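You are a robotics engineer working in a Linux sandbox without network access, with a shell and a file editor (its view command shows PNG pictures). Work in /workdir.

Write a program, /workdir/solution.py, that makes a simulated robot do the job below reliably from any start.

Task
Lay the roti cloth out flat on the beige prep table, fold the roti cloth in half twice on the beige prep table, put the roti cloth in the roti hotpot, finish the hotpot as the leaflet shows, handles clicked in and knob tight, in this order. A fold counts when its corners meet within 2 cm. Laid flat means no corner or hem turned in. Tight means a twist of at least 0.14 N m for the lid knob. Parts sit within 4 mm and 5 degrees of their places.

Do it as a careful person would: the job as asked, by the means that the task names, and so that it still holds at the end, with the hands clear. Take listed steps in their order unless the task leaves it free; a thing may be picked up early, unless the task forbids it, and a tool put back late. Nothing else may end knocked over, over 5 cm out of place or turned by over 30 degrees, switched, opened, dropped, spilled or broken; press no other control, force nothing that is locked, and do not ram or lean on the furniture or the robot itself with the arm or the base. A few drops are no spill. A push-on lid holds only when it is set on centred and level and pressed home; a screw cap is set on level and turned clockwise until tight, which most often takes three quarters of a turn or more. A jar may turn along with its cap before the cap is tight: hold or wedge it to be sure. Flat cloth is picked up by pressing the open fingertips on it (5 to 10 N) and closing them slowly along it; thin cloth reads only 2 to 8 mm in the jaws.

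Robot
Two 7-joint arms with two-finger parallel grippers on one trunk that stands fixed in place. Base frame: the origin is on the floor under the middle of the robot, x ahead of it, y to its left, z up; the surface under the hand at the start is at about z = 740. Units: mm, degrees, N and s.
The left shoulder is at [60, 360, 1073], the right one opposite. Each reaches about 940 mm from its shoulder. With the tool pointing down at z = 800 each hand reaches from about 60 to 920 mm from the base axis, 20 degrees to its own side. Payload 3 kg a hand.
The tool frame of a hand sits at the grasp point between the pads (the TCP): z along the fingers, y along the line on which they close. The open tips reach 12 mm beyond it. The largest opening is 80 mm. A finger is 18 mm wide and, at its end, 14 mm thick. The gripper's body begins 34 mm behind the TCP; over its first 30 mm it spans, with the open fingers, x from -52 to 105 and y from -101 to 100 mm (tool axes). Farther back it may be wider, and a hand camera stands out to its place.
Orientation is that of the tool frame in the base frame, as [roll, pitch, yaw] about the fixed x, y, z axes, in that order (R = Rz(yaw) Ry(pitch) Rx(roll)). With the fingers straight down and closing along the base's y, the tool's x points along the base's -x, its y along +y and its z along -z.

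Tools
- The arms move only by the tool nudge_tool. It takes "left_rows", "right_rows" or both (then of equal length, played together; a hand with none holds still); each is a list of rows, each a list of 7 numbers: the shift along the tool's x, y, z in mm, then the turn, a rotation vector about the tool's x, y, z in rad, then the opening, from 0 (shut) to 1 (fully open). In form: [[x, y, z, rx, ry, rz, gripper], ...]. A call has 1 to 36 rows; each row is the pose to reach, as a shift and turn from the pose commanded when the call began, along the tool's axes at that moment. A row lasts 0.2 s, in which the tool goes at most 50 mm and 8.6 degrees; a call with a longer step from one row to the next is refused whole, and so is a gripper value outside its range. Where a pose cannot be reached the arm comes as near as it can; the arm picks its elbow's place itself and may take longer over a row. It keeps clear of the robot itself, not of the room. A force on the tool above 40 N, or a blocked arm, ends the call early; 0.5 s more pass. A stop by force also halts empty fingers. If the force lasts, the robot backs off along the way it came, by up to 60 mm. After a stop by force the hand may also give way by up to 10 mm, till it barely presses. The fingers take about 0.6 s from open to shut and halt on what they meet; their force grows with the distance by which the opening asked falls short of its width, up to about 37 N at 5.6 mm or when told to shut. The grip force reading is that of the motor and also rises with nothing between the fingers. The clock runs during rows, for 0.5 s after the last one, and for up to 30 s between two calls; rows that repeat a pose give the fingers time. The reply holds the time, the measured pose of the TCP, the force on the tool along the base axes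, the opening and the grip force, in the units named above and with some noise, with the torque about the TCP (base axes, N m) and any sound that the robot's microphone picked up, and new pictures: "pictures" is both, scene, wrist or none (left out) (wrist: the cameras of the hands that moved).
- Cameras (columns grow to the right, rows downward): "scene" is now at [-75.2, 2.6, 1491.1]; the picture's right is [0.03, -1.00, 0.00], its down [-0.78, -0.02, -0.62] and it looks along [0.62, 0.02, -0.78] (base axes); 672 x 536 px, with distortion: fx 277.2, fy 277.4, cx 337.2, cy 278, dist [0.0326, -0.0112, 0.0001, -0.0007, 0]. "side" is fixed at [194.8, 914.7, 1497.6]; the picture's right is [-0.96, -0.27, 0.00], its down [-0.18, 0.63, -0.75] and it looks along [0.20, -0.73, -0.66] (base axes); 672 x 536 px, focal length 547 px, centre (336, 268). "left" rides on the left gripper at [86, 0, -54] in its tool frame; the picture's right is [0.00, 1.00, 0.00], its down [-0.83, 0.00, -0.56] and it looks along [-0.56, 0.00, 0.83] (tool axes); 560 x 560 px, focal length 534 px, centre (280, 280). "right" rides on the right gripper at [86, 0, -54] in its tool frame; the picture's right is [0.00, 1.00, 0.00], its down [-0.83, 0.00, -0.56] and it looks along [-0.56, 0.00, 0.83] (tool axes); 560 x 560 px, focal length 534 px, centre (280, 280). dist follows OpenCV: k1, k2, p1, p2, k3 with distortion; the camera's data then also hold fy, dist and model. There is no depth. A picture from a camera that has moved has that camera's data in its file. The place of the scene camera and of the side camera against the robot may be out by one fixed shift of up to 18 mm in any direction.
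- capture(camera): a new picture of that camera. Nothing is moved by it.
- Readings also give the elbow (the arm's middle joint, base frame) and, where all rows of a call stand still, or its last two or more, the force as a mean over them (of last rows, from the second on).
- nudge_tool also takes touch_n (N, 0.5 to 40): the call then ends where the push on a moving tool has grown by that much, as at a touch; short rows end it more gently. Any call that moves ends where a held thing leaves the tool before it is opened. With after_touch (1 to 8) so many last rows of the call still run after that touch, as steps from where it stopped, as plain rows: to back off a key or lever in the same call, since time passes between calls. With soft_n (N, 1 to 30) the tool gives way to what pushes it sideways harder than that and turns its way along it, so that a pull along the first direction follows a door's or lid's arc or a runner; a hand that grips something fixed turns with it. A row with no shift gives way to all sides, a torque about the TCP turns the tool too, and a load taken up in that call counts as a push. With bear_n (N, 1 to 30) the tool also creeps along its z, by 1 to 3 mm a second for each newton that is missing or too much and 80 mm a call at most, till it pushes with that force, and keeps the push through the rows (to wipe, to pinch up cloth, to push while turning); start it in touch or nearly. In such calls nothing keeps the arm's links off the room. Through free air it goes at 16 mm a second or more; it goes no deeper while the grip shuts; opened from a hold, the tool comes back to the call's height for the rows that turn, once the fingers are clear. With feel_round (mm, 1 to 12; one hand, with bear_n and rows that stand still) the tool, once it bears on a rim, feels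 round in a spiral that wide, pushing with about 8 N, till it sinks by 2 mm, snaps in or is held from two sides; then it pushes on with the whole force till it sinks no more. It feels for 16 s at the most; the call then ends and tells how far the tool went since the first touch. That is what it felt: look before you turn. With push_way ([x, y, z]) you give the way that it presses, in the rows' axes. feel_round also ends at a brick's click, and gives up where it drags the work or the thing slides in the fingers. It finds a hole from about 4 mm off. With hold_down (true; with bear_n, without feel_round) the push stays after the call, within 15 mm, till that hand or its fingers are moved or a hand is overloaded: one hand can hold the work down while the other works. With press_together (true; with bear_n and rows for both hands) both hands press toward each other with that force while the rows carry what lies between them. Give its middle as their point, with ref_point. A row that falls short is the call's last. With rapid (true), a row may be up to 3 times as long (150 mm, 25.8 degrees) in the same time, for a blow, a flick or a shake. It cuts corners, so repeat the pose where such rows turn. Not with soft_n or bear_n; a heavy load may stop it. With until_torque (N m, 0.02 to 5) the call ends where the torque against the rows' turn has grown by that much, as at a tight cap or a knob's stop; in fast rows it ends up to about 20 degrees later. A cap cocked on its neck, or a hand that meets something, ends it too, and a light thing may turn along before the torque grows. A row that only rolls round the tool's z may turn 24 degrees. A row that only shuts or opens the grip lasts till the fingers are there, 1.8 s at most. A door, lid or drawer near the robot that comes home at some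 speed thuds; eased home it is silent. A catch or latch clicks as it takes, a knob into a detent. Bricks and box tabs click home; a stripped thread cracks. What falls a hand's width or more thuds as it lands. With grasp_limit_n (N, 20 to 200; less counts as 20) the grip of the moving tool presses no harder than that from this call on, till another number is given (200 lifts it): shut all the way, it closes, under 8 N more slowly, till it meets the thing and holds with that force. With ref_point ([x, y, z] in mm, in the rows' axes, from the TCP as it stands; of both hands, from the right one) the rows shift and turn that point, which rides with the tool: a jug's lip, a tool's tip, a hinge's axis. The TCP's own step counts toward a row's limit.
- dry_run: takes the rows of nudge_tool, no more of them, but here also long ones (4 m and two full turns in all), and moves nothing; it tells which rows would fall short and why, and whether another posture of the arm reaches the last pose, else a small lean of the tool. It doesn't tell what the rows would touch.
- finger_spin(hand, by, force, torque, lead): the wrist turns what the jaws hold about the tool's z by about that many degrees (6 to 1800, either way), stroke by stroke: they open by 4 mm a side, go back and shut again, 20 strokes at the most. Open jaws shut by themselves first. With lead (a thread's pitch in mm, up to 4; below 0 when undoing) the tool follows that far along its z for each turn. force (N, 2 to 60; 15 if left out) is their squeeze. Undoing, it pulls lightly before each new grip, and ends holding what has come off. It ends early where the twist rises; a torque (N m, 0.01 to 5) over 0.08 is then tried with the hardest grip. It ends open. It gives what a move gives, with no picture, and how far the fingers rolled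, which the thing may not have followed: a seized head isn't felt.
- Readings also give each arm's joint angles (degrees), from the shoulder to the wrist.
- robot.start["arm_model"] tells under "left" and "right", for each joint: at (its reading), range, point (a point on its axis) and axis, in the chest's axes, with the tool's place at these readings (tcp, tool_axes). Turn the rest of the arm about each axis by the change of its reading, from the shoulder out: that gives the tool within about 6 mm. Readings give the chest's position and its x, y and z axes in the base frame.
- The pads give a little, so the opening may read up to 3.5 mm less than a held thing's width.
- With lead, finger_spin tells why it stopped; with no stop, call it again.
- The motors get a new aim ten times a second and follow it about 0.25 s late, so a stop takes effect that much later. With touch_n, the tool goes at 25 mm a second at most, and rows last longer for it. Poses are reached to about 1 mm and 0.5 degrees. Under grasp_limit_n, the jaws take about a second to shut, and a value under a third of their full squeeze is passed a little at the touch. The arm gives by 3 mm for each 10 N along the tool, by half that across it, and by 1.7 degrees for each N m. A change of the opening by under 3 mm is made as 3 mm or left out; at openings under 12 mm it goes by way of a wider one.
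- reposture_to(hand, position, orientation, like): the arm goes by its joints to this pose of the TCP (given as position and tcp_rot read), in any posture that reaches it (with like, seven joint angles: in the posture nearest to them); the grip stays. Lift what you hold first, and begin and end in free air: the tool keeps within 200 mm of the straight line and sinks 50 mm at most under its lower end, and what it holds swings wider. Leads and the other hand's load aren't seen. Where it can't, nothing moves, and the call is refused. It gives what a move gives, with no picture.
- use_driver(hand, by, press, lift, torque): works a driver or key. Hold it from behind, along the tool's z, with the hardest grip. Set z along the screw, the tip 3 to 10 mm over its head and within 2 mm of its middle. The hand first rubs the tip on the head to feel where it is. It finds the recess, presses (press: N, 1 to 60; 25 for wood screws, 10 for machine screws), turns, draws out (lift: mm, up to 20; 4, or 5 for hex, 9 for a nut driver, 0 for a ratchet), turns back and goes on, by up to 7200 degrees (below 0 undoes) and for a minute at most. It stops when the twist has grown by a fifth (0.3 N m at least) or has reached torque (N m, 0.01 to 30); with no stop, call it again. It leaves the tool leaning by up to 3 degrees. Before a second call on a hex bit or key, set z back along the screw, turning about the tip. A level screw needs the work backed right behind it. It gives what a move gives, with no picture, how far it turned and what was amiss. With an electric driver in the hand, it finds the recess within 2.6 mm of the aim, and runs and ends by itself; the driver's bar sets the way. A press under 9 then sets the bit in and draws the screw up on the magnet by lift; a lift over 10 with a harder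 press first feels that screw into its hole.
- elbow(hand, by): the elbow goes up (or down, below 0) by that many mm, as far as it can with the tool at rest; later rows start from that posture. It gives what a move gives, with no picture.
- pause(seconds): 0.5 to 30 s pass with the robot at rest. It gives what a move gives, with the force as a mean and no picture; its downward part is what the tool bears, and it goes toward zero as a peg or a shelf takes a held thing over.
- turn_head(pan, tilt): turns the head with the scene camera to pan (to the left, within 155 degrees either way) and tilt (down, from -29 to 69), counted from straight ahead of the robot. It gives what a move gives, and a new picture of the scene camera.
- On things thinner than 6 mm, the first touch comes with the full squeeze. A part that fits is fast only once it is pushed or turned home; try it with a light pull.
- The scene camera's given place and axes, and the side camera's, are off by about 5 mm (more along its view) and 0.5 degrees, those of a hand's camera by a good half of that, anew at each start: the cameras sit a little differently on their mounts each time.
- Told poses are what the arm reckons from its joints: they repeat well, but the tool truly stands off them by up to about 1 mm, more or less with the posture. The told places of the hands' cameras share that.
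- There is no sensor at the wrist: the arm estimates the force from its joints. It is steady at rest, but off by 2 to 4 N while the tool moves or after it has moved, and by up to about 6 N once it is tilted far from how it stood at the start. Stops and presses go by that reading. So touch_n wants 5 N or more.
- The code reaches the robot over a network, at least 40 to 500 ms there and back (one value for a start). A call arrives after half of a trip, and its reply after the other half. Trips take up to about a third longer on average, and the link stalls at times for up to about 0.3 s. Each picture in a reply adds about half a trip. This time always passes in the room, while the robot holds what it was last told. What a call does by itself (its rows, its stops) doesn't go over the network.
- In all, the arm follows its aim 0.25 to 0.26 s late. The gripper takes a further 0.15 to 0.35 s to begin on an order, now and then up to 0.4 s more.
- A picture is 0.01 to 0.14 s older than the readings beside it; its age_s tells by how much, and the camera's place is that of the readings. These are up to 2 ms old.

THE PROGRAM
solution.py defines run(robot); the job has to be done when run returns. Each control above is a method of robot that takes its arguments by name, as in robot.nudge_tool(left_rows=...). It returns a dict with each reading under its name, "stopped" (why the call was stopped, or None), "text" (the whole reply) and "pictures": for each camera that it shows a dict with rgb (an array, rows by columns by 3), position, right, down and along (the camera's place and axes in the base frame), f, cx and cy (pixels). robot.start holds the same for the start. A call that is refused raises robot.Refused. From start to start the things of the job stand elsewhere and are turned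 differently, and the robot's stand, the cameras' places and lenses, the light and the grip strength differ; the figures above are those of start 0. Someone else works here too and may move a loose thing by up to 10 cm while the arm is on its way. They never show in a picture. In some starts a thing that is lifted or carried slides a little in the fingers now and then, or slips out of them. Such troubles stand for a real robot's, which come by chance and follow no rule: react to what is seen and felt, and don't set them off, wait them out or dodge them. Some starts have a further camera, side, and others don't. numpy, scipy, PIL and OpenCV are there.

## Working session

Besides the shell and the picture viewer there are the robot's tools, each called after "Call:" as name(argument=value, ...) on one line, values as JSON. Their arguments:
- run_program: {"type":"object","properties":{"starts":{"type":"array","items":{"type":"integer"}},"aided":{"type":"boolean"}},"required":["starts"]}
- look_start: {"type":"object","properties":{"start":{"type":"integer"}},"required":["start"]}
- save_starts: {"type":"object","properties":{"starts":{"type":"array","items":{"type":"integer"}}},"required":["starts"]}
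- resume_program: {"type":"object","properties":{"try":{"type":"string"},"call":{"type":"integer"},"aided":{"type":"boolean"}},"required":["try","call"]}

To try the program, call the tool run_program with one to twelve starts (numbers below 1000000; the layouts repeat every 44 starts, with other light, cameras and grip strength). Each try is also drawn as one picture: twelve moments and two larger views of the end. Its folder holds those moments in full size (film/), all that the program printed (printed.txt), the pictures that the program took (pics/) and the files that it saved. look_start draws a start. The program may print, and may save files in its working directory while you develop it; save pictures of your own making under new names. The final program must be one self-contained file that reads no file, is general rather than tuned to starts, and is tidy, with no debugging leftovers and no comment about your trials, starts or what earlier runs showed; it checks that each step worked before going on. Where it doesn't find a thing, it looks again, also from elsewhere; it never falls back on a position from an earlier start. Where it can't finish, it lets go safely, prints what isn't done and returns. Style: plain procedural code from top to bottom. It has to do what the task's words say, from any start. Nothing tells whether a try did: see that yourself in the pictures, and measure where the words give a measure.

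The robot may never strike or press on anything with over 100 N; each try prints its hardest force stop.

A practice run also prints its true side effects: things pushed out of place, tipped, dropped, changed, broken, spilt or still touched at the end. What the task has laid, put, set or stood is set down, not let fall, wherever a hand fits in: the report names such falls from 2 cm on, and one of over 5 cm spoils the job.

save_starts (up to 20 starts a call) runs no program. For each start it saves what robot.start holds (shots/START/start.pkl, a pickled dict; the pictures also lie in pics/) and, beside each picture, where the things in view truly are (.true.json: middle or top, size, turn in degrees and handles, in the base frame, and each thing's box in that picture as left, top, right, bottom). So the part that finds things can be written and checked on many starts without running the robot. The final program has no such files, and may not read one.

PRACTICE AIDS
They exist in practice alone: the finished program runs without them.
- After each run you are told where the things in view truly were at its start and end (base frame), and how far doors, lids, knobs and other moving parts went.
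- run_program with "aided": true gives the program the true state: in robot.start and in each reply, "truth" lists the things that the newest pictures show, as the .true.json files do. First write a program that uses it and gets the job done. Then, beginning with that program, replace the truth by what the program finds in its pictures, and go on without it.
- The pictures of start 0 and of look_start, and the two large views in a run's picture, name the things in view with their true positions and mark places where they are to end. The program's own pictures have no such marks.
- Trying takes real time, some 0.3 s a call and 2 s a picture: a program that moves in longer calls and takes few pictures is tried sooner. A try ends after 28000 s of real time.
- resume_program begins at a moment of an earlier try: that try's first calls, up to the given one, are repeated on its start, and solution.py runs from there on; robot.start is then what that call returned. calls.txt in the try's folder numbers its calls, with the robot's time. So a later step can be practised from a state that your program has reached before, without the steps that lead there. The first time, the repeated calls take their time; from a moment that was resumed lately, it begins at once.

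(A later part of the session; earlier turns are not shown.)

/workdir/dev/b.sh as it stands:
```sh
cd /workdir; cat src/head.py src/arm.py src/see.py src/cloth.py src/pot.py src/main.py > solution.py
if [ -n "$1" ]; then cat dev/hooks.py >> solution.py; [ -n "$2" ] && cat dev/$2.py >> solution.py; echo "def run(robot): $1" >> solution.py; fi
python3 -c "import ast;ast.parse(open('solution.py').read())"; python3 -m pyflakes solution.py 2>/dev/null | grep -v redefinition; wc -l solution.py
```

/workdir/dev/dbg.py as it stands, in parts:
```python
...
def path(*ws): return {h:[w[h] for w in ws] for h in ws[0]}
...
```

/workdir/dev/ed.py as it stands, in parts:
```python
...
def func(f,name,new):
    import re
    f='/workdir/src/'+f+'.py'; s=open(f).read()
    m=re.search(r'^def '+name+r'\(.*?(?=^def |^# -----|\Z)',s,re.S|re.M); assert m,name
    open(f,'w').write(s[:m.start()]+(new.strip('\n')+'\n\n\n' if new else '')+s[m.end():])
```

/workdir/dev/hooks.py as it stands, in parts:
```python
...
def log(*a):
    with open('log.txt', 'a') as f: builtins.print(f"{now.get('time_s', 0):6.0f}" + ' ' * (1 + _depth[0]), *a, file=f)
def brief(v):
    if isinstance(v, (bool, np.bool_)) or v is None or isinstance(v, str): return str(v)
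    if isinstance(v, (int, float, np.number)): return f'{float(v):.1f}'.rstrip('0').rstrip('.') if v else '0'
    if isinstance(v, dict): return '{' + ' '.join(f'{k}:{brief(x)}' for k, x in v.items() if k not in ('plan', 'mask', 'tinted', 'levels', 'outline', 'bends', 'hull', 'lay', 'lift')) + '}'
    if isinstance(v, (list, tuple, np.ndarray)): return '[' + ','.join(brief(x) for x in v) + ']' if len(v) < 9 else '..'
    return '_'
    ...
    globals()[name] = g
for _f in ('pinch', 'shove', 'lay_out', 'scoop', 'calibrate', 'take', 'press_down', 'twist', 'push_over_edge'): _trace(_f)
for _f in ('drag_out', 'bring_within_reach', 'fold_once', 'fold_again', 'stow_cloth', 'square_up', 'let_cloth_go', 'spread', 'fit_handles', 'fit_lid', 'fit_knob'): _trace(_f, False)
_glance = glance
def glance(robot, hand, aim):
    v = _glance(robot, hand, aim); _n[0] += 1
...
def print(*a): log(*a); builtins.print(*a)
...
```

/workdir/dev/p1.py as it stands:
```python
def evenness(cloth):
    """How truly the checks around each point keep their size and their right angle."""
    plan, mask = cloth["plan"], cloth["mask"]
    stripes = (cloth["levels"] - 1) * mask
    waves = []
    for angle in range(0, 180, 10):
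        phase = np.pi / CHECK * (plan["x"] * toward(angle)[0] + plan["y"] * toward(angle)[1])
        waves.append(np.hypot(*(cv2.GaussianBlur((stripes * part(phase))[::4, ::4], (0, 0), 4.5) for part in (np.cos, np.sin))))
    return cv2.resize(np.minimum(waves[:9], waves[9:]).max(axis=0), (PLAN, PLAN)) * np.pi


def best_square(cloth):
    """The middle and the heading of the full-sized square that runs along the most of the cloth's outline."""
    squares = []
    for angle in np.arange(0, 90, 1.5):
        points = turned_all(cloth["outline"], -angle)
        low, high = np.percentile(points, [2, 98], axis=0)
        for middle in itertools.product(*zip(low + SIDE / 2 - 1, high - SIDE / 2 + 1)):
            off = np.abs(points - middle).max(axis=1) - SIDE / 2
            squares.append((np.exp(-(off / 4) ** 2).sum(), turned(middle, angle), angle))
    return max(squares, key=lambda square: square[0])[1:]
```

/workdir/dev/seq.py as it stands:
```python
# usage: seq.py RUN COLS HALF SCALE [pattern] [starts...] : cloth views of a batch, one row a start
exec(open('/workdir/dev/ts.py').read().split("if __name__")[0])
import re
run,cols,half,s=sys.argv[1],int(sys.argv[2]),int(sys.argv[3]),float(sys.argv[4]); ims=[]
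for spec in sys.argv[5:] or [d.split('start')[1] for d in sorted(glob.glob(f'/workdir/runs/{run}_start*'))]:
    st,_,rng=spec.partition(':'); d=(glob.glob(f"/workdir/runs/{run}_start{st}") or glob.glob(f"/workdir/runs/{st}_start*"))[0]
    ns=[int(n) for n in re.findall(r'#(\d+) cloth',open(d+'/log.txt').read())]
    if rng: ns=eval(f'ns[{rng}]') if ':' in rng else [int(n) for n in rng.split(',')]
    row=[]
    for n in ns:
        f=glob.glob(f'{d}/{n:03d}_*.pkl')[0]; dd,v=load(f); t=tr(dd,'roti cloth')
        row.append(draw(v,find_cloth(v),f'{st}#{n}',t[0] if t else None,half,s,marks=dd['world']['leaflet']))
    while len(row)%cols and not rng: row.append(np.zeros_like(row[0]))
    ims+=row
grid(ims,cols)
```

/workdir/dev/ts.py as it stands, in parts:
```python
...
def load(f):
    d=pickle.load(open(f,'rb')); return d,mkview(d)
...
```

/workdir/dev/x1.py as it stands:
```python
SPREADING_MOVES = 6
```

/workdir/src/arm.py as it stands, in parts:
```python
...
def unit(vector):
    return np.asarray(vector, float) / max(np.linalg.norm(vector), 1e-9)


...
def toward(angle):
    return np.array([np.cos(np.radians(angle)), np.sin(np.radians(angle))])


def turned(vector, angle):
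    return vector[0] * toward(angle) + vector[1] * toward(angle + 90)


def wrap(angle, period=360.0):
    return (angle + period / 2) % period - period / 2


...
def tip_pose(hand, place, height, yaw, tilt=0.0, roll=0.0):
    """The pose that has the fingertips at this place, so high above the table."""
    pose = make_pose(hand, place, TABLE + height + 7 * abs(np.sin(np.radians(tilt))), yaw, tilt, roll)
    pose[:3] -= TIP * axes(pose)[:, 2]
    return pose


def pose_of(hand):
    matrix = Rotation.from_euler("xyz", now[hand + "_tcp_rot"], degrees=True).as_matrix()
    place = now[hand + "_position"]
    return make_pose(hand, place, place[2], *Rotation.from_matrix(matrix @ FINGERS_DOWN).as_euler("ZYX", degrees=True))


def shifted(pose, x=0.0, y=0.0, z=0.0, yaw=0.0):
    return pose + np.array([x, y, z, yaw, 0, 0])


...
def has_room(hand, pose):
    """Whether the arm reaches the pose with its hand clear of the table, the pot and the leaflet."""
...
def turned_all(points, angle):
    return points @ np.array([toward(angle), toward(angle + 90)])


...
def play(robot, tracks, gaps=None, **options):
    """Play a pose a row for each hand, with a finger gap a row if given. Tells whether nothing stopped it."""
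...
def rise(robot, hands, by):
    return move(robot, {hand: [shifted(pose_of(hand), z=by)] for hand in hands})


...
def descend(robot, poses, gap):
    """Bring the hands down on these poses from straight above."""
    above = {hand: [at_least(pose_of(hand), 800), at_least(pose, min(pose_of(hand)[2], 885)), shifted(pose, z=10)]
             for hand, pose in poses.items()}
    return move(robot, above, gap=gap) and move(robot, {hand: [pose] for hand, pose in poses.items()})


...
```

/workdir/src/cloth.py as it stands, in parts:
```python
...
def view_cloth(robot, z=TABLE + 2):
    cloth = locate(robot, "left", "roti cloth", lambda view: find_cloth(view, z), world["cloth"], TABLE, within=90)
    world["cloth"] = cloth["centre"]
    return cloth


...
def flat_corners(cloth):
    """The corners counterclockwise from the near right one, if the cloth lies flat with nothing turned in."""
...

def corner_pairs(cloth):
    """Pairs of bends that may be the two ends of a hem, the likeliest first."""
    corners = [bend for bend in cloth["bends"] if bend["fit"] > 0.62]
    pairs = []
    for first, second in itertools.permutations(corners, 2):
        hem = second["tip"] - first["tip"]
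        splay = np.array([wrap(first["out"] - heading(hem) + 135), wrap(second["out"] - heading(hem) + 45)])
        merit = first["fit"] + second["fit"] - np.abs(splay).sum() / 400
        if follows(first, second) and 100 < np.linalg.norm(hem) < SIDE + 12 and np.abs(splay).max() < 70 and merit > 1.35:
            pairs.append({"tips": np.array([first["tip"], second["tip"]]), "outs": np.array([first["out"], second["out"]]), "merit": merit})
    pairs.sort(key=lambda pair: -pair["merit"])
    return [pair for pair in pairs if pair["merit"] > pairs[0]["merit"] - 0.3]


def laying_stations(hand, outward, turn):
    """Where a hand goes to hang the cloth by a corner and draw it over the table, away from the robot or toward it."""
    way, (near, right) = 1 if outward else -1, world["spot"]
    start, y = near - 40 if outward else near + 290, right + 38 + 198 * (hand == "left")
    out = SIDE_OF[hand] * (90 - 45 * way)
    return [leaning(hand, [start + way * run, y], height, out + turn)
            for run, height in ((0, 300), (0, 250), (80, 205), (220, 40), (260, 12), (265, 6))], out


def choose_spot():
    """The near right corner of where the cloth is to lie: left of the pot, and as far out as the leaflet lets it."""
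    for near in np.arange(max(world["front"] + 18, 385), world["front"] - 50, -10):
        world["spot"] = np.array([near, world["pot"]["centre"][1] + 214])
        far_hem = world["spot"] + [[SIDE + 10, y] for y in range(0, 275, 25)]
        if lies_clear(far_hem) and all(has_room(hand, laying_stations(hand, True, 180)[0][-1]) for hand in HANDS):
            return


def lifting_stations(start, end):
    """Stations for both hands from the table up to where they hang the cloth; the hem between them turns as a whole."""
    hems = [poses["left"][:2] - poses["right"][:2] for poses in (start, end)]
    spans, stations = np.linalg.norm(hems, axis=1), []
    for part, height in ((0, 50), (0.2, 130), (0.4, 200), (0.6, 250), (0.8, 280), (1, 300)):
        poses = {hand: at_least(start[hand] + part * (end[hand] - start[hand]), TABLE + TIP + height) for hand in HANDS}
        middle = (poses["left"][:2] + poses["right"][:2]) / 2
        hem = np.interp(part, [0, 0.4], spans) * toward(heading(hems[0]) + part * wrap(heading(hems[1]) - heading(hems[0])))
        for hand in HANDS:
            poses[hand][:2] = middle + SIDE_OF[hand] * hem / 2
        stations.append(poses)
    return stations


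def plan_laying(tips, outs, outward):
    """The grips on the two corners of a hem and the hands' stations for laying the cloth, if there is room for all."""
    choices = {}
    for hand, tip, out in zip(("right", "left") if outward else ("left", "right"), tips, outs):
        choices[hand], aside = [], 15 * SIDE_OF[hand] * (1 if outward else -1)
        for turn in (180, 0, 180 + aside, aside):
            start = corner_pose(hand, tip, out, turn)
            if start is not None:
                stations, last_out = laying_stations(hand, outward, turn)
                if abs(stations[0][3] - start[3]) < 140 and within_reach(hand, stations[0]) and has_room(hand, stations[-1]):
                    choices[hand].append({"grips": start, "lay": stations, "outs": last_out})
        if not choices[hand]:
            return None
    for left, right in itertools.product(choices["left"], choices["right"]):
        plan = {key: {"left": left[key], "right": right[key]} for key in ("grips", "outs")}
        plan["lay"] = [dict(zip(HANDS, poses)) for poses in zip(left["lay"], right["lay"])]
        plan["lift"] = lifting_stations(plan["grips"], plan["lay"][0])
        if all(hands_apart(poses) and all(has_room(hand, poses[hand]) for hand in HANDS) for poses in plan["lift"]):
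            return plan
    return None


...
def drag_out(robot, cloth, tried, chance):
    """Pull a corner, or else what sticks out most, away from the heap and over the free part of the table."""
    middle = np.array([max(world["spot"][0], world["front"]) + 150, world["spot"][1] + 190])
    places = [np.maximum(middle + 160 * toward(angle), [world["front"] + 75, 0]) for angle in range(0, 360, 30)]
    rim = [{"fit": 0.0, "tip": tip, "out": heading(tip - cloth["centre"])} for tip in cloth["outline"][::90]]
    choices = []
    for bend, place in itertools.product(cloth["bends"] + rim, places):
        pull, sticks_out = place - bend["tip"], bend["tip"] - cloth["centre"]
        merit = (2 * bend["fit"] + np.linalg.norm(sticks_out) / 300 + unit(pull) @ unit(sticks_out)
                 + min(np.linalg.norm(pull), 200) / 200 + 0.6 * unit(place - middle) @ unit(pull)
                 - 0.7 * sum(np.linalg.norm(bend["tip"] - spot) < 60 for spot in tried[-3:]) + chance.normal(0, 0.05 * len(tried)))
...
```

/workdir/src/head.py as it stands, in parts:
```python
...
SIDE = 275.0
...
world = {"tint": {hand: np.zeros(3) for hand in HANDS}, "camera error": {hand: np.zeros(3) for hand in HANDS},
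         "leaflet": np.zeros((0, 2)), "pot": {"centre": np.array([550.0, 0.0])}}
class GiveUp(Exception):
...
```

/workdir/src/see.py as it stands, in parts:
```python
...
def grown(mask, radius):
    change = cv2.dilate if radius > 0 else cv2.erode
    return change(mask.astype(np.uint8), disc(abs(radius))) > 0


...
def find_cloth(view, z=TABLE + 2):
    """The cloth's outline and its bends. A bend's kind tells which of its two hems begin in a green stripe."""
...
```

View /workdir/dev/v.png

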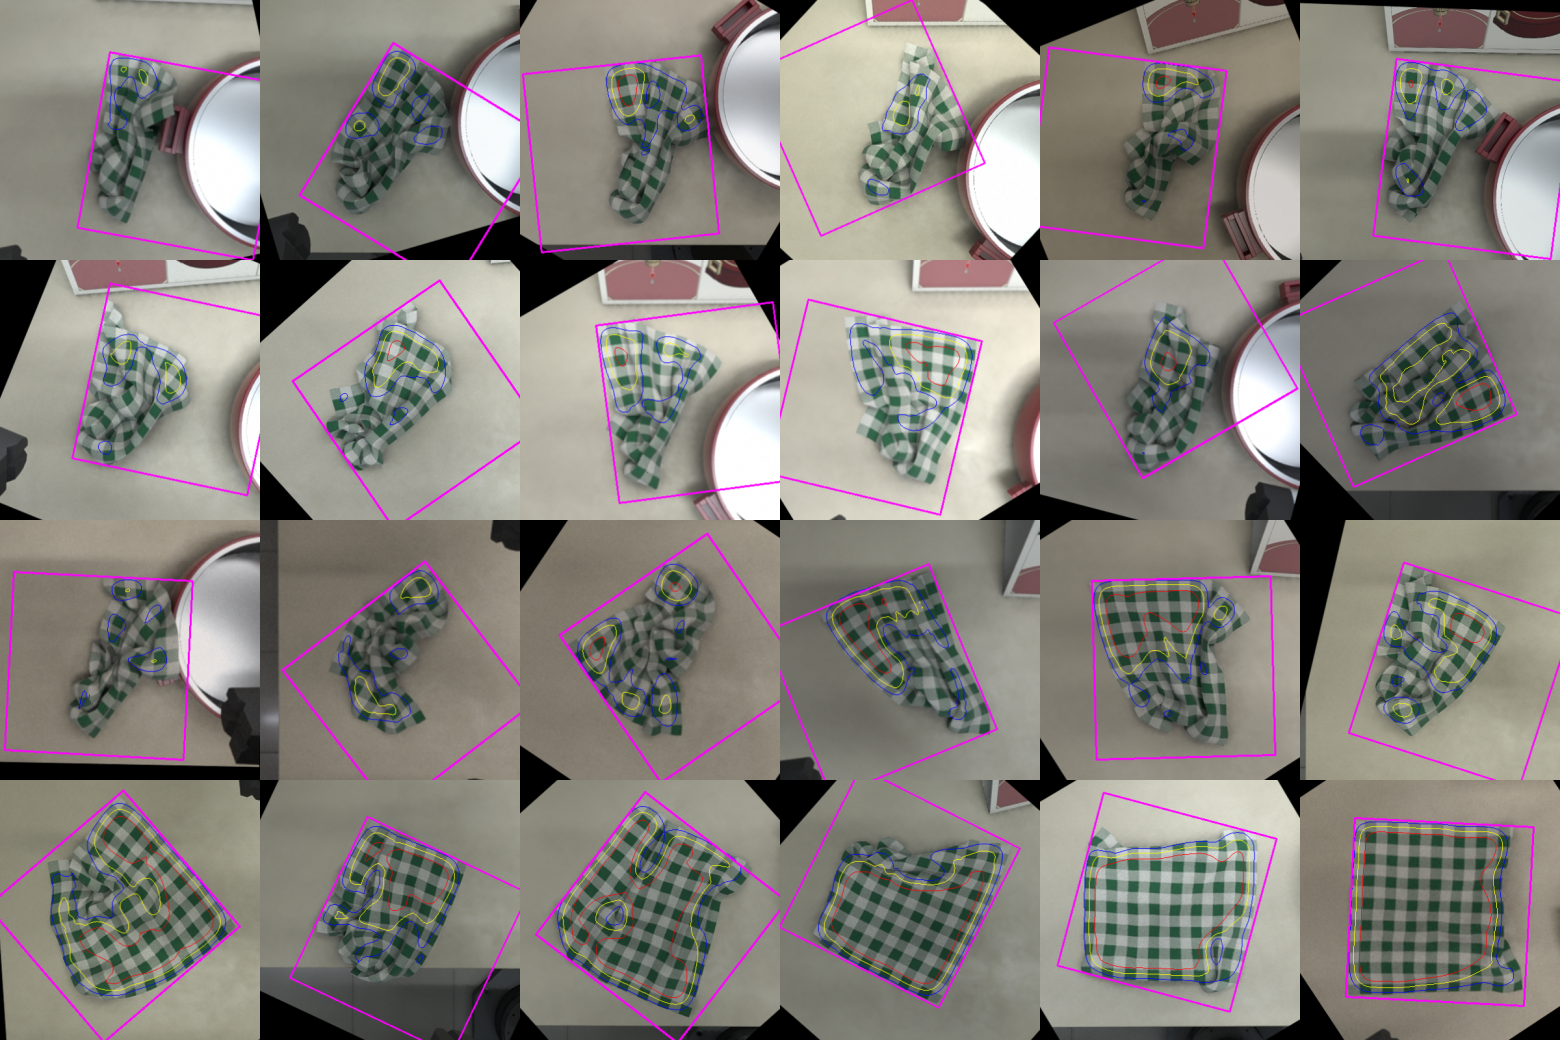

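```bash
cd /workdir; mkdir -p old; cp -r src old/src_059; cat dev/p1.py >> src/see.py; printf '\n\n' >> src/see.py; python3 - <<'E'
import sys; sys.path.insert(0,'/workdir/dev'); from ed import *
for n in ('corner_pairs','laying_stations','choose_spot','lifting_stations','plan_laying','lay_out','lies_clear','bring_within_reach'): func('cloth',n,'')
sub('main','    choose_spot()\n','')
func('cloth','shove','''
def slide(robot, stations, gap):
    """Press the left hand's open fingertips on the cloth and take them through these poses. Tells whether it went so."""
    if not descend(robot, {"left": stations[0]}, gap):
        return False
    stations = [shifted(pose, z=pose_of("left")[2] - stations[0][2]) for pose in stations]
    track = stations[:1] * 6
    for start, end in zip(stations, stations[1:]):
        count = int(max(np.linalg.norm(end[:2] - start[:2]) / 20, abs(end[3] - start[3]) / 7.5)) + 1
        track += list(np.linspace(start, end, count + 1)[1:])
    free = play(robot, {"left": track + track[-1:]}, bear_n=6)
    rise(robot, ["left"], 50)
    return free


def shove(robot, at, to, turn=0.0, yaws=(-90, 90, 0, 180, -45, 45, -135, 135), gap=80):
    """Slide the cloth over the table as it lies."""
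    for yaw in yaws:
        start = tip_pose("left", at, 5, yaw)
        stations = [start, shifted(start, *(to - at), yaw=turn)]
        if all(has_room("left", pose) for pose in stations):
            world["cloth"] = to + turned(world["cloth"] - at, turn)
            return slide(robot, stations, gap)
    return False
''')
func('cloth','spread','''
def open_place():
    """Where the spread cloth has room to turn."""
    return np.array([max(world["front"] + 200, 455), world["left edge"] - 205])


def rough_side(cloth, even, chance):
    """The middle of the cloth's even part, and the heading from there to where most is creased or missing."""
    plan, mask = cloth["plan"], cloth["mask"]
    points = np.dstack([plan["x"], plan["y"]])
    rough = grown(mask, -18) & (even < 0.75)
    middle = points[np.unravel_index(cv2.GaussianBlur(even, (0, 0), 12).argmax(), even.shape)]
    if cloth["area"] > 0.6:
        middle, angle = best_square(cloth)
        rough |= ~mask & (np.abs(turned_all(points - middle, -angle)).max(axis=2) < SIDE / 2 - 2)
    offsets = points[rough] - middle
    ways = np.arange(0, 360, 10)
    cosines = np.cos(np.radians(ways)[:, None] - np.arctan2(offsets[:, 1], offsets[:, 0]))
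    weights = (cosines.clip(0) ** 3 @ np.linalg.norm(offsets, axis=1) + 1) * chance.uniform(0.9, 1.1, len(ways))
    return middle, ways[weights.argmax()]


def pressing_places(cloth, even, near):
    """Even places well inside the cloth, the best first, each with the finger gap that it has room for."""
    plan, depth = cloth["plan"], cv2.distanceTransform(cloth["mask"].astype(np.uint8), cv2.DIST_L2, 5)
    merit = np.minimum(even, 0.85) + np.minimum(depth, 55) / 150 - np.hypot(plan["x"] - near[0], plan["y"] - near[1]) / 500
    inner = np.argwhere(depth[::8, ::8] > 28) * 8
    inner = inner[np.argsort(-merit[tuple(inner.T)])]
    return [(plan["origin"] + [column, row], np.clip(2 * depth[row, column] - 36, 24, 80)) for row, column in inner]


def iron(robot, cloth, chance):
    """Slide the cloth's roughest side over the table's left edge, so that it falls open, and draw it back."""
    even, centre, place = evenness(cloth), cloth["centre"], open_place()
    middle, way = rough_side(cloth, even, chance)
    turn, is_open = wrap(90 - way), cloth["area"] > 0.6
    for pin, gap in pressing_places(cloth, even, middle - 30 * is_open * toward(way)):
        if not is_open and np.linalg.norm(place - centre) > 130:
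            if shove(robot, pin, place + 60 * unit(place - centre), gap=gap):
                return True
            continue
        for yaw in (-90, 90, -60, 60, -120, 120):
            start = tip_pose("left", pin, 5, yaw - turn)
            stations = [start] + [shifted(start, *(place + turned(pin - centre, angle) - pin), yaw=angle)
                                  for angle in np.linspace(0, turn, int(abs(turn) / 14) + 2)]
            brink = world["left edge"] - 24 - (gap / 2 + 14) * abs(toward(yaw)[0])
            back = world["left edge"] - 15 - max(SIDE / 2 ** 0.5 + (middle - pin) @ toward(way), 300 * (not is_open))
            stations += [shifted(stations[-1], y=y - stations[-1][1]) for y in (brink, brink, brink, brink, back)]
            if all(has_room("left", pose) for pose in stations):
                world["cloth"] = stations[-1][:2] + [0, 50 if is_open else 120]
                return slide(robot, stations, gap)
    return False


def spread(robot):
    """Work on the cloth until it lies flat on the table, and give its corners."""
    tried, chance = [], np.random.default_rng(0)
    for _ in range(SPREADING_MOVES):
        cloth = view_cloth(robot)
        corners = flat_corners(cloth)
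        if corners is not None:
            return corners
        if not iron(robot, cloth, chance):
            drag_out(robot, cloth, tried, chance)
    raise GiveUp("the cloth won't lie flat")
''')
sub('cloth','''np.array([max(world["spot"][0], world["front"]) + 150, world["spot"][1] + 190])''','open_place()')
sub('/workdir/dev/hooks.py',"'shove', 'lay_out', 'scoop'","'scoop'")
sub('/workdir/dev/hooks.py',"'bring_within_reach', ","")
sub('/workdir/dev/hooks.py',"_glance = glance\n","""_slide = slide
def slide(robot, stations, gap):
    r = _slide(robot, stations, gap)
    log('slide', brief(stations[0][[0, 1, 3]].round()), brief(stations[-1][[0, 1, 3]].round()), 'gap', round(gap), r, '' if np.linalg.norm(pose_of('left')[:2] - stations[-1][:2]) < 5 else 'OFF ' + brief(pose_of('left')))
    return r
_glance = glance
""")
E
echo "SPREADING_MOVES = 8" > dev/x1.py; sh dev/b.sh "dev(robot, lambda r: (survey(r), spread(r)))" x1
cat > dev/t8.py <<'E'
exec(open('/workdir/dev/ts.py').read().split("if __name__")[0])
import time
def slide(robot,st,gap): print('   ',len(st),st[0][[0,1,3]].round(),st[-1][[0,1,3]].round(),round(gap)); return True
for spec in sys.argv[1:]:
    run,n=spec.split(':'); d,v=load(glob.glob(f'/workdir/runs/059_start{run}/{int(n):03d}_*.pkl')[0]); c=find_cloth(v); world.update(d['world']); t=time.time()
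    print(spec,c['centre'].round(),end=''); r=iron(None,c,np.random.default_rng(0))
    if not r or time.time()-t>1: print(r,time.time()-t)
E
python3 dev/t8.py 0:11 4:9 8:10 9:9 13:7 16:8 1:8 1:9 5:9 5:10 11:8 11:9 2:9 2:11 2:12 0:12 8:11 9:10 9:11 16:9 16:10 4:11 1:12 2:13
```

```text
1170 solution.py
0:11 [516. 111.]    2 [ 591.   91. -135.] [ 443.  474. -135.] 36
4:9 [438. 120.]    2 [527. 106. -90.] [458. 474. -90.] 24
8:10 [424. 227.]    2 [488. 257. -90.] [462. 574. -90.] 38
9:9 [498. 200.]    2 [517. 206. -90.] [447. 574. -90.] 24
13:7 [616. 236.]    2 [689. 248.   0.] [532. 572.   0.] 25
16:8 [715. 233.]    2 [785. 253.   0.] [571. 569.   0.] 32
1:8 [628. 137.]    2 [644.  81. -90.] [529. 470. -90.] 31
1:9 [581. 376.]    13 [641. 358. -20.] [551. 303. -90.] 41
5:9 [576. 182.]    2 [627. 220.   0.] [431. 519.   0.] 37
5:10 [557. 258.]    2 [593. 214. -90.] [429. 518. -90.] 71
11:8 [608. 140.]    2 [650. 129. -90.] [595. 522. -90.] 65
11:9 [552. 432.]    8 [546. 370. -90.] [590. 352. -90.] 67
2:9 [466.  47.]    2 [399.  96. -90.] [453. 473. -90.] 24
2:11 [479. 444.]    13 [564. 403. -20.] [445. 304. -90.] 29
2:12 [482. 288.]    20 [483. 364.  90.] [454. 304. -90.] 31
0:12 [635. 311.]    2 [672. 378. -90.] [403. 445. -90.] 63
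8:11 [607. 423.]    2 [660. 409. -90.] [404. 545. -90.] 74
9:10 [514. 529.]    10 [537. 483. -60.] [452. 405. -90.] 61
9:11 [457. 472.]    8 [411. 446. -90.] [410. 459. -90.] 80
16:9 [484. 511.]    11 [526. 470. -40.] [590. 404. -90.] 78
16:10 [574. 374.]    20 [562. 384.  90.] [606. 482. -90.] 80
4:11 [514. 271.]    14 [ 521.  289. -180.] [437. 383. -90.] 80
1:12 [525. 204.]    14 [ 507.  213. -180.] [537. 377. -90.] 80
2:13 [496. 230.]    20 [503. 248.  80.] [452. 375. -90.] 80
```

Call:
run_program(starts=[0,1,2,4,6,9,13,16], aided=true)

```text
start 0: the program ran to its end; ended at 240 s after 76 calls; force stops 0; side effects: none; picture: runs/063_start0/film.png
truly, at the start (base frame, mm): roti cloth middle [502.0, 112.0, 754.0], its own corners [[405.0, 108.0, 741.0], [485.0, 157.0, 741.0], [635.0, 146.0, 741.0], [540.0, 54.0, 803.0]], 29% lying open; beige prep table top [645.0, -180.0, 740.0], turned -90.0 degrees; roti hotpot top [487.0, -90.0, 752.0], turned 168.0 degrees; roti hotpot middle [487.0, -90.0, 775.0], turned 168.0 degrees; hotpot lid middle [488.0, -652.0, 758.0], turned 89.0 degrees; lid knob middle [350.0, -384.0, 758.0], turned -96.0 degrees; hotpot handle middle [398.0, -389.0, 778.0], turned -96.0 degrees; hotpot handle middle [462.0, -395.0, 778.0], turned -96.0 degrees; handle tray middle [410.0, -390.0, 750.0], turned -96.0 degrees; hotpot leaflet middle [807.0, -46.0, 873.0], turned -92.0 degrees
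truly, at the end (base frame, mm): roti cloth middle [449.0, 413.0, 741.0], its own corners [[500.0, 602.0, 741.0], [636.0, 365.0, 741.0], [399.0, 222.0, 741.0], [267.0, 461.0, 741.0]], 100% lying open; roti hotpot top [487.0, -90.0, 752.0], turned 168.0 degrees; roti hotpot middle [487.0, -90.0, 775.0], turned 168.0 degrees; hotpot lid middle [488.0, -652.0, 758.0], turned 89.0 degrees; lid knob middle [350.0, -384.0, 758.0], turned -96.0 degrees; hotpot handle middle [398.0, -389.0, 778.0], turned -96.0 degrees; hotpot handle middle [462.0, -395.0, 778.0], turned -96.0 degrees; handle tray middle [410.0, -390.0, 750.0], turned -96.0 degrees

start 1: the program ran to its end; ended at 164 s after 61 calls; force stops 0; side effects: none; picture: runs/063_start1/film.png
truly, at the start (base frame, mm): roti cloth middle [619.0, 146.0, 754.0], its own corners [[537.0, 171.0, 741.0], [633.0, 205.0, 741.0], [769.0, 177.0, 741.0], [629.0, 73.0, 742.0]], 34% lying open; beige prep table top [745.0, -180.0, 740.0], turned -90.0 degrees; roti hotpot top [572.0, -145.0, 752.0], turned -91.0 degrees; roti hotpot middle [572.0, -145.0, 775.0], turned -91.0 degrees; hotpot lid middle [613.0, -685.0, 758.0], turned 37.0 degrees; lid knob middle [446.0, -397.0, 758.0], turned -90.0 degrees; hotpot handle middle [494.0, -397.0, 778.0], turned -90.0 degrees; hotpot handle middle [558.0, -397.0, 778.0], turned -90.0 degrees; handle tray middle [506.0, -397.0, 750.0], turned -90.0 degrees; hotpot leaflet middle [888.0, 20.0, 873.0], turned -85.0 degrees
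truly, at the end (base frame, mm): roti cloth middle [546.0, 410.0, 741.0], its own corners [[383.0, 303.0, 741.0], [438.0, 565.0, 741.0], [705.0, 526.0, 741.0], [652.0, 260.0, 741.0]], 97% lying open; roti hotpot top [572.0, -145.0, 752.0], turned -91.0 degrees; roti hotpot middle [572.0, -145.0, 775.0], turned -91.0 degrees; hotpot lid middle [613.0, -685.0, 758.0], turned 37.0 degrees; lid knob middle [446.0, -397.0, 758.0], turned -90.0 degrees; hotpot handle middle [494.0, -397.0, 778.0], turned -90.0 degrees; hotpot handle middle [558.0, -397.0, 778.0], turned -90.0 degrees; handle tray middle [506.0, -397.0, 750.0], turned -90.0 degrees

start 2: the program ran to its end; ended at 207 s after 74 calls; force stops 0; side effects: none; picture: runs/063_start2/film.png
truly, at the start (base frame, mm): roti cloth middle [456.0, 64.0, 763.0], its own corners [[363.0, 93.0, 741.0], [482.0, 95.0, 741.0], [580.0, 89.0, 741.0], [436.0, -8.0, 798.0]], 29% lying open; beige prep table top [645.0, -180.0, 740.0], turned -90.0 degrees; roti hotpot top [498.0, -133.0, 752.0], turned -164.0 degrees; roti hotpot middle [498.0, -133.0, 775.0], turned -164.0 degrees; hotpot lid middle [427.0, -714.0, 758.0], turned 55.0 degrees; lid knob middle [385.0, -400.0, 758.0], turned -90.0 degrees; hotpot handle middle [433.0, -400.0, 778.0], turned -90.0 degrees; hotpot handle middle [497.0, -400.0, 778.0], turned -90.0 degrees; handle tray middle [445.0, -400.0, 750.0], turned -90.0 degrees; hotpot leaflet middle [811.0, -6.0, 873.0], turned -87.0 degrees
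truly, at the end (base frame, mm): roti cloth middle [460.0, 383.0, 742.0], its own corners [[367.0, 240.0, 741.0], [310.0, 462.0, 741.0], [568.0, 493.0, 741.0], [624.0, 338.0, 741.0]], 70% lying open; beige prep table top [645.0, -180.0, 740.0], turned -90.0 degrees; roti hotpot top [498.0, -133.0, 752.0], turned -164.0 degrees; roti hotpot middle [498.0, -133.0, 775.0], turned -164.0 degrees; hotpot lid middle [427.0, -714.0, 758.0], turned 55.0 degrees; lid knob middle [385.0, -400.0, 758.0], turned -90.0 degrees; hotpot handle middle [433.0, -400.0, 778.0], turned -90.0 degrees; hotpot handle middle [497.0, -400.0, 778.0], turned -90.0 degrees; handle tray middle [445.0, -400.0, 750.0], turned -90.0 degrees
GiveUp the cloth won't lie flat

start 4: the program ran to its end; ended at 199 s after 86 calls; force stops 0; side effects: none; picture: runs/063_start4/film.png
truly, at the start (base frame, mm): roti cloth middle [416.0, 126.0, 751.0], its own corners [[334.0, 155.0, 741.0], [404.0, 191.0, 741.0], [571.0, 117.0, 741.0], [396.0, 52.0, 741.0]], 37% lying open; beige prep table top [645.0, -180.0, 740.0], turned -90.0 degrees; roti hotpot top [454.0, -100.0, 752.0], turned 91.0 degrees; roti hotpot middle [454.0, -100.0, 775.0], turned 91.0 degrees; hotpot lid middle [473.0, -692.0, 758.0], turned 85.0 degrees; lid knob middle [384.0, -369.0, 758.0], turned -72.0 degrees; hotpot handle middle [430.0, -354.0, 778.0], turned -72.0 degrees; hotpot handle middle [491.0, -335.0, 778.0], turned -72.0 degrees; handle tray middle [442.0, -351.0, 750.0], turned -72.0 degrees; hotpot leaflet middle [803.0, -31.0, 873.0], turned -76.0 degrees; mould tray middle [900.0, 50.0, 1463.0], turned -90.0 degrees
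truly, at the end (base frame, mm): roti cloth middle [443.0, 364.0, 742.0], its own corners [[271.0, 319.0, 741.0], [386.0, 466.0, 741.0], [637.0, 403.0, 741.0], [428.0, 224.0, 741.0]], 65% lying open; beige prep table top [645.0, -180.0, 740.0], turned -90.0 degrees; roti hotpot top [454.0, -100.0, 752.0], turned 91.0 degrees; roti hotpot middle [454.0, -100.0, 775.0], turned 91.0 degrees; hotpot lid middle [473.0, -692.0, 758.0], turned 85.0 degrees; lid knob middle [384.0, -369.0, 758.0], turned -72.0 degrees; hotpot handle middle [430.0, -354.0, 778.0], turned -72.0 degrees; hotpot handle middle [491.0, -335.0, 778.0], turned -72.0 degrees; handle tray middle [442.0, -351.0, 750.0], turned -72.0 degrees
GiveUp the cloth won't lie flat

start 6: the program ran to its end; ended at 173 s after 65 calls; force stops 0; side effects: none; picture: runs/063_start6/film.png
truly, at the start (base frame, mm): roti cloth middle [505.0, 249.0, 751.0], its own corners [[406.0, 242.0, 741.0], [497.0, 288.0, 741.0], [640.0, 293.0, 741.0], [596.0, 192.0, 747.0]], 31% lying open; beige prep table top [645.0, -30.0, 740.0], turned -90.0 degrees; roti hotpot top [486.0, 68.0, 752.0], turned 100.0 degrees; roti hotpot middle [486.0, 68.0, 775.0], turned 100.0 degrees; hotpot lid middle [400.0, -535.0, 758.0], turned -125.0 degrees; lid knob middle [343.0, -213.0, 758.0], turned -96.0 degrees; hotpot handle middle [391.0, -218.0, 778.0], turned -96.0 degrees; hotpot handle middle [454.0, -225.0, 778.0], turned -96.0 degrees; handle tray middle [403.0, -219.0, 750.0], turned -96.0 degrees; hotpot leaflet middle [809.0, 116.0, 873.0], turned -83.0 degrees
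truly, at the end (base frame, mm): roti cloth middle [452.0, 557.0, 741.0], its own corners [[266.0, 609.0, 742.0], [497.0, 745.0, 742.0], [642.0, 514.0, 741.0], [404.0, 376.0, 741.0]], 99% lying open; beige prep table top [645.0, -30.0, 740.0], turned -90.0 degrees; roti hotpot top [486.0, 68.0, 752.0], turned 100.0 degrees; roti hotpot middle [486.0, 68.0, 775.0], turned 100.0 degrees; hotpot lid middle [400.0, -535.0, 758.0], turned -125.0 degrees; lid knob middle [343.0, -213.0, 758.0], turned -96.0 degrees; hotpot handle middle [391.0, -218.0, 778.0], turned -96.0 degrees; hotpot handle middle [454.0, -225.0, 778.0], turned -96.0 degrees; handle tray middle [403.0, -219.0, 750.0], turned -96.0 degrees

start 9: the program ran to its end; ended at 165 s after 60 calls; force stops 0; side effects: none; picture: runs/063_start9/film.png
truly, at the start (base frame, mm): roti cloth middle [486.0, 201.0, 756.0], its own corners [[405.0, 234.0, 741.0], [506.0, 265.0, 741.0], [633.0, 205.0, 741.0], [472.0, 124.0, 740.0]], 31% lying open; beige prep table top [645.0, -80.0, 740.0], turned -90.0 degrees; roti hotpot top [432.0, -3.0, 752.0], turned -126.0 degrees; roti hotpot middle [432.0, -3.0, 775.0], turned -126.0 degrees; hotpot lid middle [489.0, -641.0, 758.0], turned -47.0 degrees; lid knob middle [396.0, -289.0, 758.0], turned -86.0 degrees; hotpot handle middle [444.0, -286.0, 778.0], turned -86.0 degrees; hotpot handle middle [508.0, -281.0, 778.0], turned -86.0 degrees; hotpot leaflet middle [754.0, 54.0, 873.0], turned -90.0 degrees; handle tray middle [456.0, -285.0, 750.0], turned -86.0 degrees
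truly, at the end (base frame, mm): roti cloth middle [456.0, 515.0, 741.0], its own corners [[647.0, 539.0, 743.0], [478.0, 322.0, 741.0], [264.0, 496.0, 741.0], [435.0, 703.0, 741.0]], 100% lying open; beige prep table top [645.0, -80.0, 740.0], turned -90.0 degrees; roti hotpot top [432.0, -3.0, 752.0], turned -126.0 degrees; roti hotpot middle [432.0, -3.0, 775.0], turned -126.0 degrees; hotpot lid middle [489.0, -641.0, 758.0], turned -47.0 degrees; lid knob middle [396.0, -289.0, 758.0], turned -86.0 degrees; hotpot handle middle [444.0, -286.0, 778.0], turned -86.0 degrees; hotpot handle middle [508.0, -281.0, 778.0], turned -86.0 degrees; handle tray middle [456.0, -285.0, 750.0], turned -86.0 degrees

start 13: the program ran to its end; ended at 204 s after 72 calls; force stops 0; side effects: none; picture: runs/063_start13/film.png
truly, at the start (base frame, mm): roti cloth middle [597.0, 242.0, 757.0], its own corners [[490.0, 256.0, 741.0], [597.0, 293.0, 741.0], [724.0, 276.0, 741.0], [570.0, 204.0, 741.0]], 32% lying open; beige prep table top [745.0, -80.0, 740.0], turned -90.0 degrees; roti hotpot top [525.0, 4.0, 752.0], turned -156.0 degrees; roti hotpot middle [525.0, 4.0, 775.0], turned -156.0 degrees; hotpot lid middle [570.0, -635.0, 758.0], turned 163.0 degrees; lid knob middle [493.0, -286.0, 758.0], turned -89.0 degrees; hotpot handle middle [541.0, -286.0, 778.0], turned -89.0 degrees; hotpot handle middle [605.0, -285.0, 778.0], turned -89.0 degrees; handle tray middle [553.0, -286.0, 750.0], turned -89.0 degrees; hotpot leaflet middle [877.0, 91.0, 873.0], turned -75.0 degrees
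truly, at the end (base frame, mm): roti cloth middle [546.0, 517.0, 741.0], its own corners [[619.0, 697.0, 741.0], [725.0, 448.0, 741.0], [471.0, 340.0, 741.0], [375.0, 597.0, 741.0]], 99% lying open; beige prep table top [745.0, -80.0, 740.0], turned -90.0 degrees; roti hotpot top [525.0, 4.0, 752.0], turned -156.0 degrees; roti hotpot middle [525.0, 4.0, 775.0], turned -156.0 degrees; hotpot lid middle [570.0, -635.0, 758.0], turned 163.0 degrees; lid knob middle [493.0, -286.0, 758.0], turned -89.0 degrees; hotpot handle middle [541.0, -286.0, 778.0], turned -89.0 degrees; hotpot handle middle [605.0, -285.0, 778.0], turned -89.0 degrees; handle tray middle [553.0, -286.0, 750.0], turned -89.0 degrees

start 16: the program ran to its end; ended at 127 s after 48 calls; force stops 0; side effects: none; picture: runs/063_start16/film.png
truly, at the start (base frame, mm): roti cloth middle [696.0, 237.0, 755.0], its own corners [[586.0, 251.0, 741.0], [689.0, 285.0, 741.0], [826.0, 284.0, 741.0], [729.0, 120.0, 741.0]], 35% lying open; beige prep table top [795.0, -80.0, 740.0], turned -90.0 degrees; roti hotpot top [617.0, 20.0, 752.0], turned 145.0 degrees; roti hotpot middle [617.0, 20.0, 775.0], turned 145.0 degrees; hotpot lid middle [625.0, -594.0, 758.0], turned -160.0 degrees; lid knob middle [536.0, -298.0, 758.0], turned -90.0 degrees; hotpot handle middle [584.0, -298.0, 778.0], turned -90.0 degrees; hotpot handle middle [648.0, -299.0, 778.0], turned -90.0 degrees; handle tray middle [596.0, -298.0, 750.0], turned -90.0 degrees
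truly, at the end (base frame, mm): roti cloth middle [590.0, 516.0, 741.0], its own corners [[779.0, 560.0, 741.0], [631.0, 327.0, 741.0], [401.0, 479.0, 741.0], [553.0, 703.0, 741.0]], 100% lying open; beige prep table top [795.0, -80.0, 740.0], turned -90.0 degrees; roti hotpot top [617.0, 20.0, 752.0], turned 145.0 degrees; roti hotpot middle [617.0, 20.0, 775.0], turned 145.0 degrees; hotpot lid middle [625.0, -594.0, 758.0], turned -160.0 degrees; lid knob middle [536.0, -298.0, 758.0], turned -90.0 degrees; hotpot handle middle [584.0, -298.0, 778.0], turned -90.0 degrees; hotpot handle middle [648.0, -299.0, 778.0], turned -90.0 degrees; handle tray middle [596.0, -298.0, 750.0], turned -90.0 degrees
```

```bash
cd /workdir; cat > dev/area.py <<'E'
import sys,glob,re
for d in sorted(glob.glob(f'/workdir/runs/{sys.argv[1]}_*'),key=lambda d:int(d.split('start')[1])):
    s=open(d+'/log.txt').read()
    print(d.split('start')[1].rjust(3),' '.join(m[0] or m[1].replace('drag_out','D').replace('fold_once','| F1').replace('fold_again','F2').replace('stow_cloth','S') for m in re.findall(r'cloth a=0?(\S+)|(drag_out|fold_once|fold_again|stow_cloth|OFF|MOVE SHORT|!!|GiveUp|Stopped.*|Traceback|finished)',s)),'t=',s.strip().split('\n')[-1].split()[0])
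E
python3 dev/area.py 063; python3 dev/seq.py 063 8 190 0.52
```

```text
  0 .28 .29 .36 .49 .57 .62 .94 .99 t= 240
  1 .32 .30 .52 .69 .72 .74 .96 t= 163
  2 .32 .33 .48 .58 .68 .70 .68 .69 GiveUp t= 207
  4 .36 .39 .64 .63 .63 .63 .63 .63 GiveUp t= 199
  6 .29 .39 .79 .78 .78 .77 .77 .98 t= 173
  9 .29 .43 .63 .62 .85 .97 .98 t= 165
 13 .30 .32 .61 .59 .61 .60 .99 .99 t= 204
 16 .33 .43 .79 .96 .99 t= 127
```

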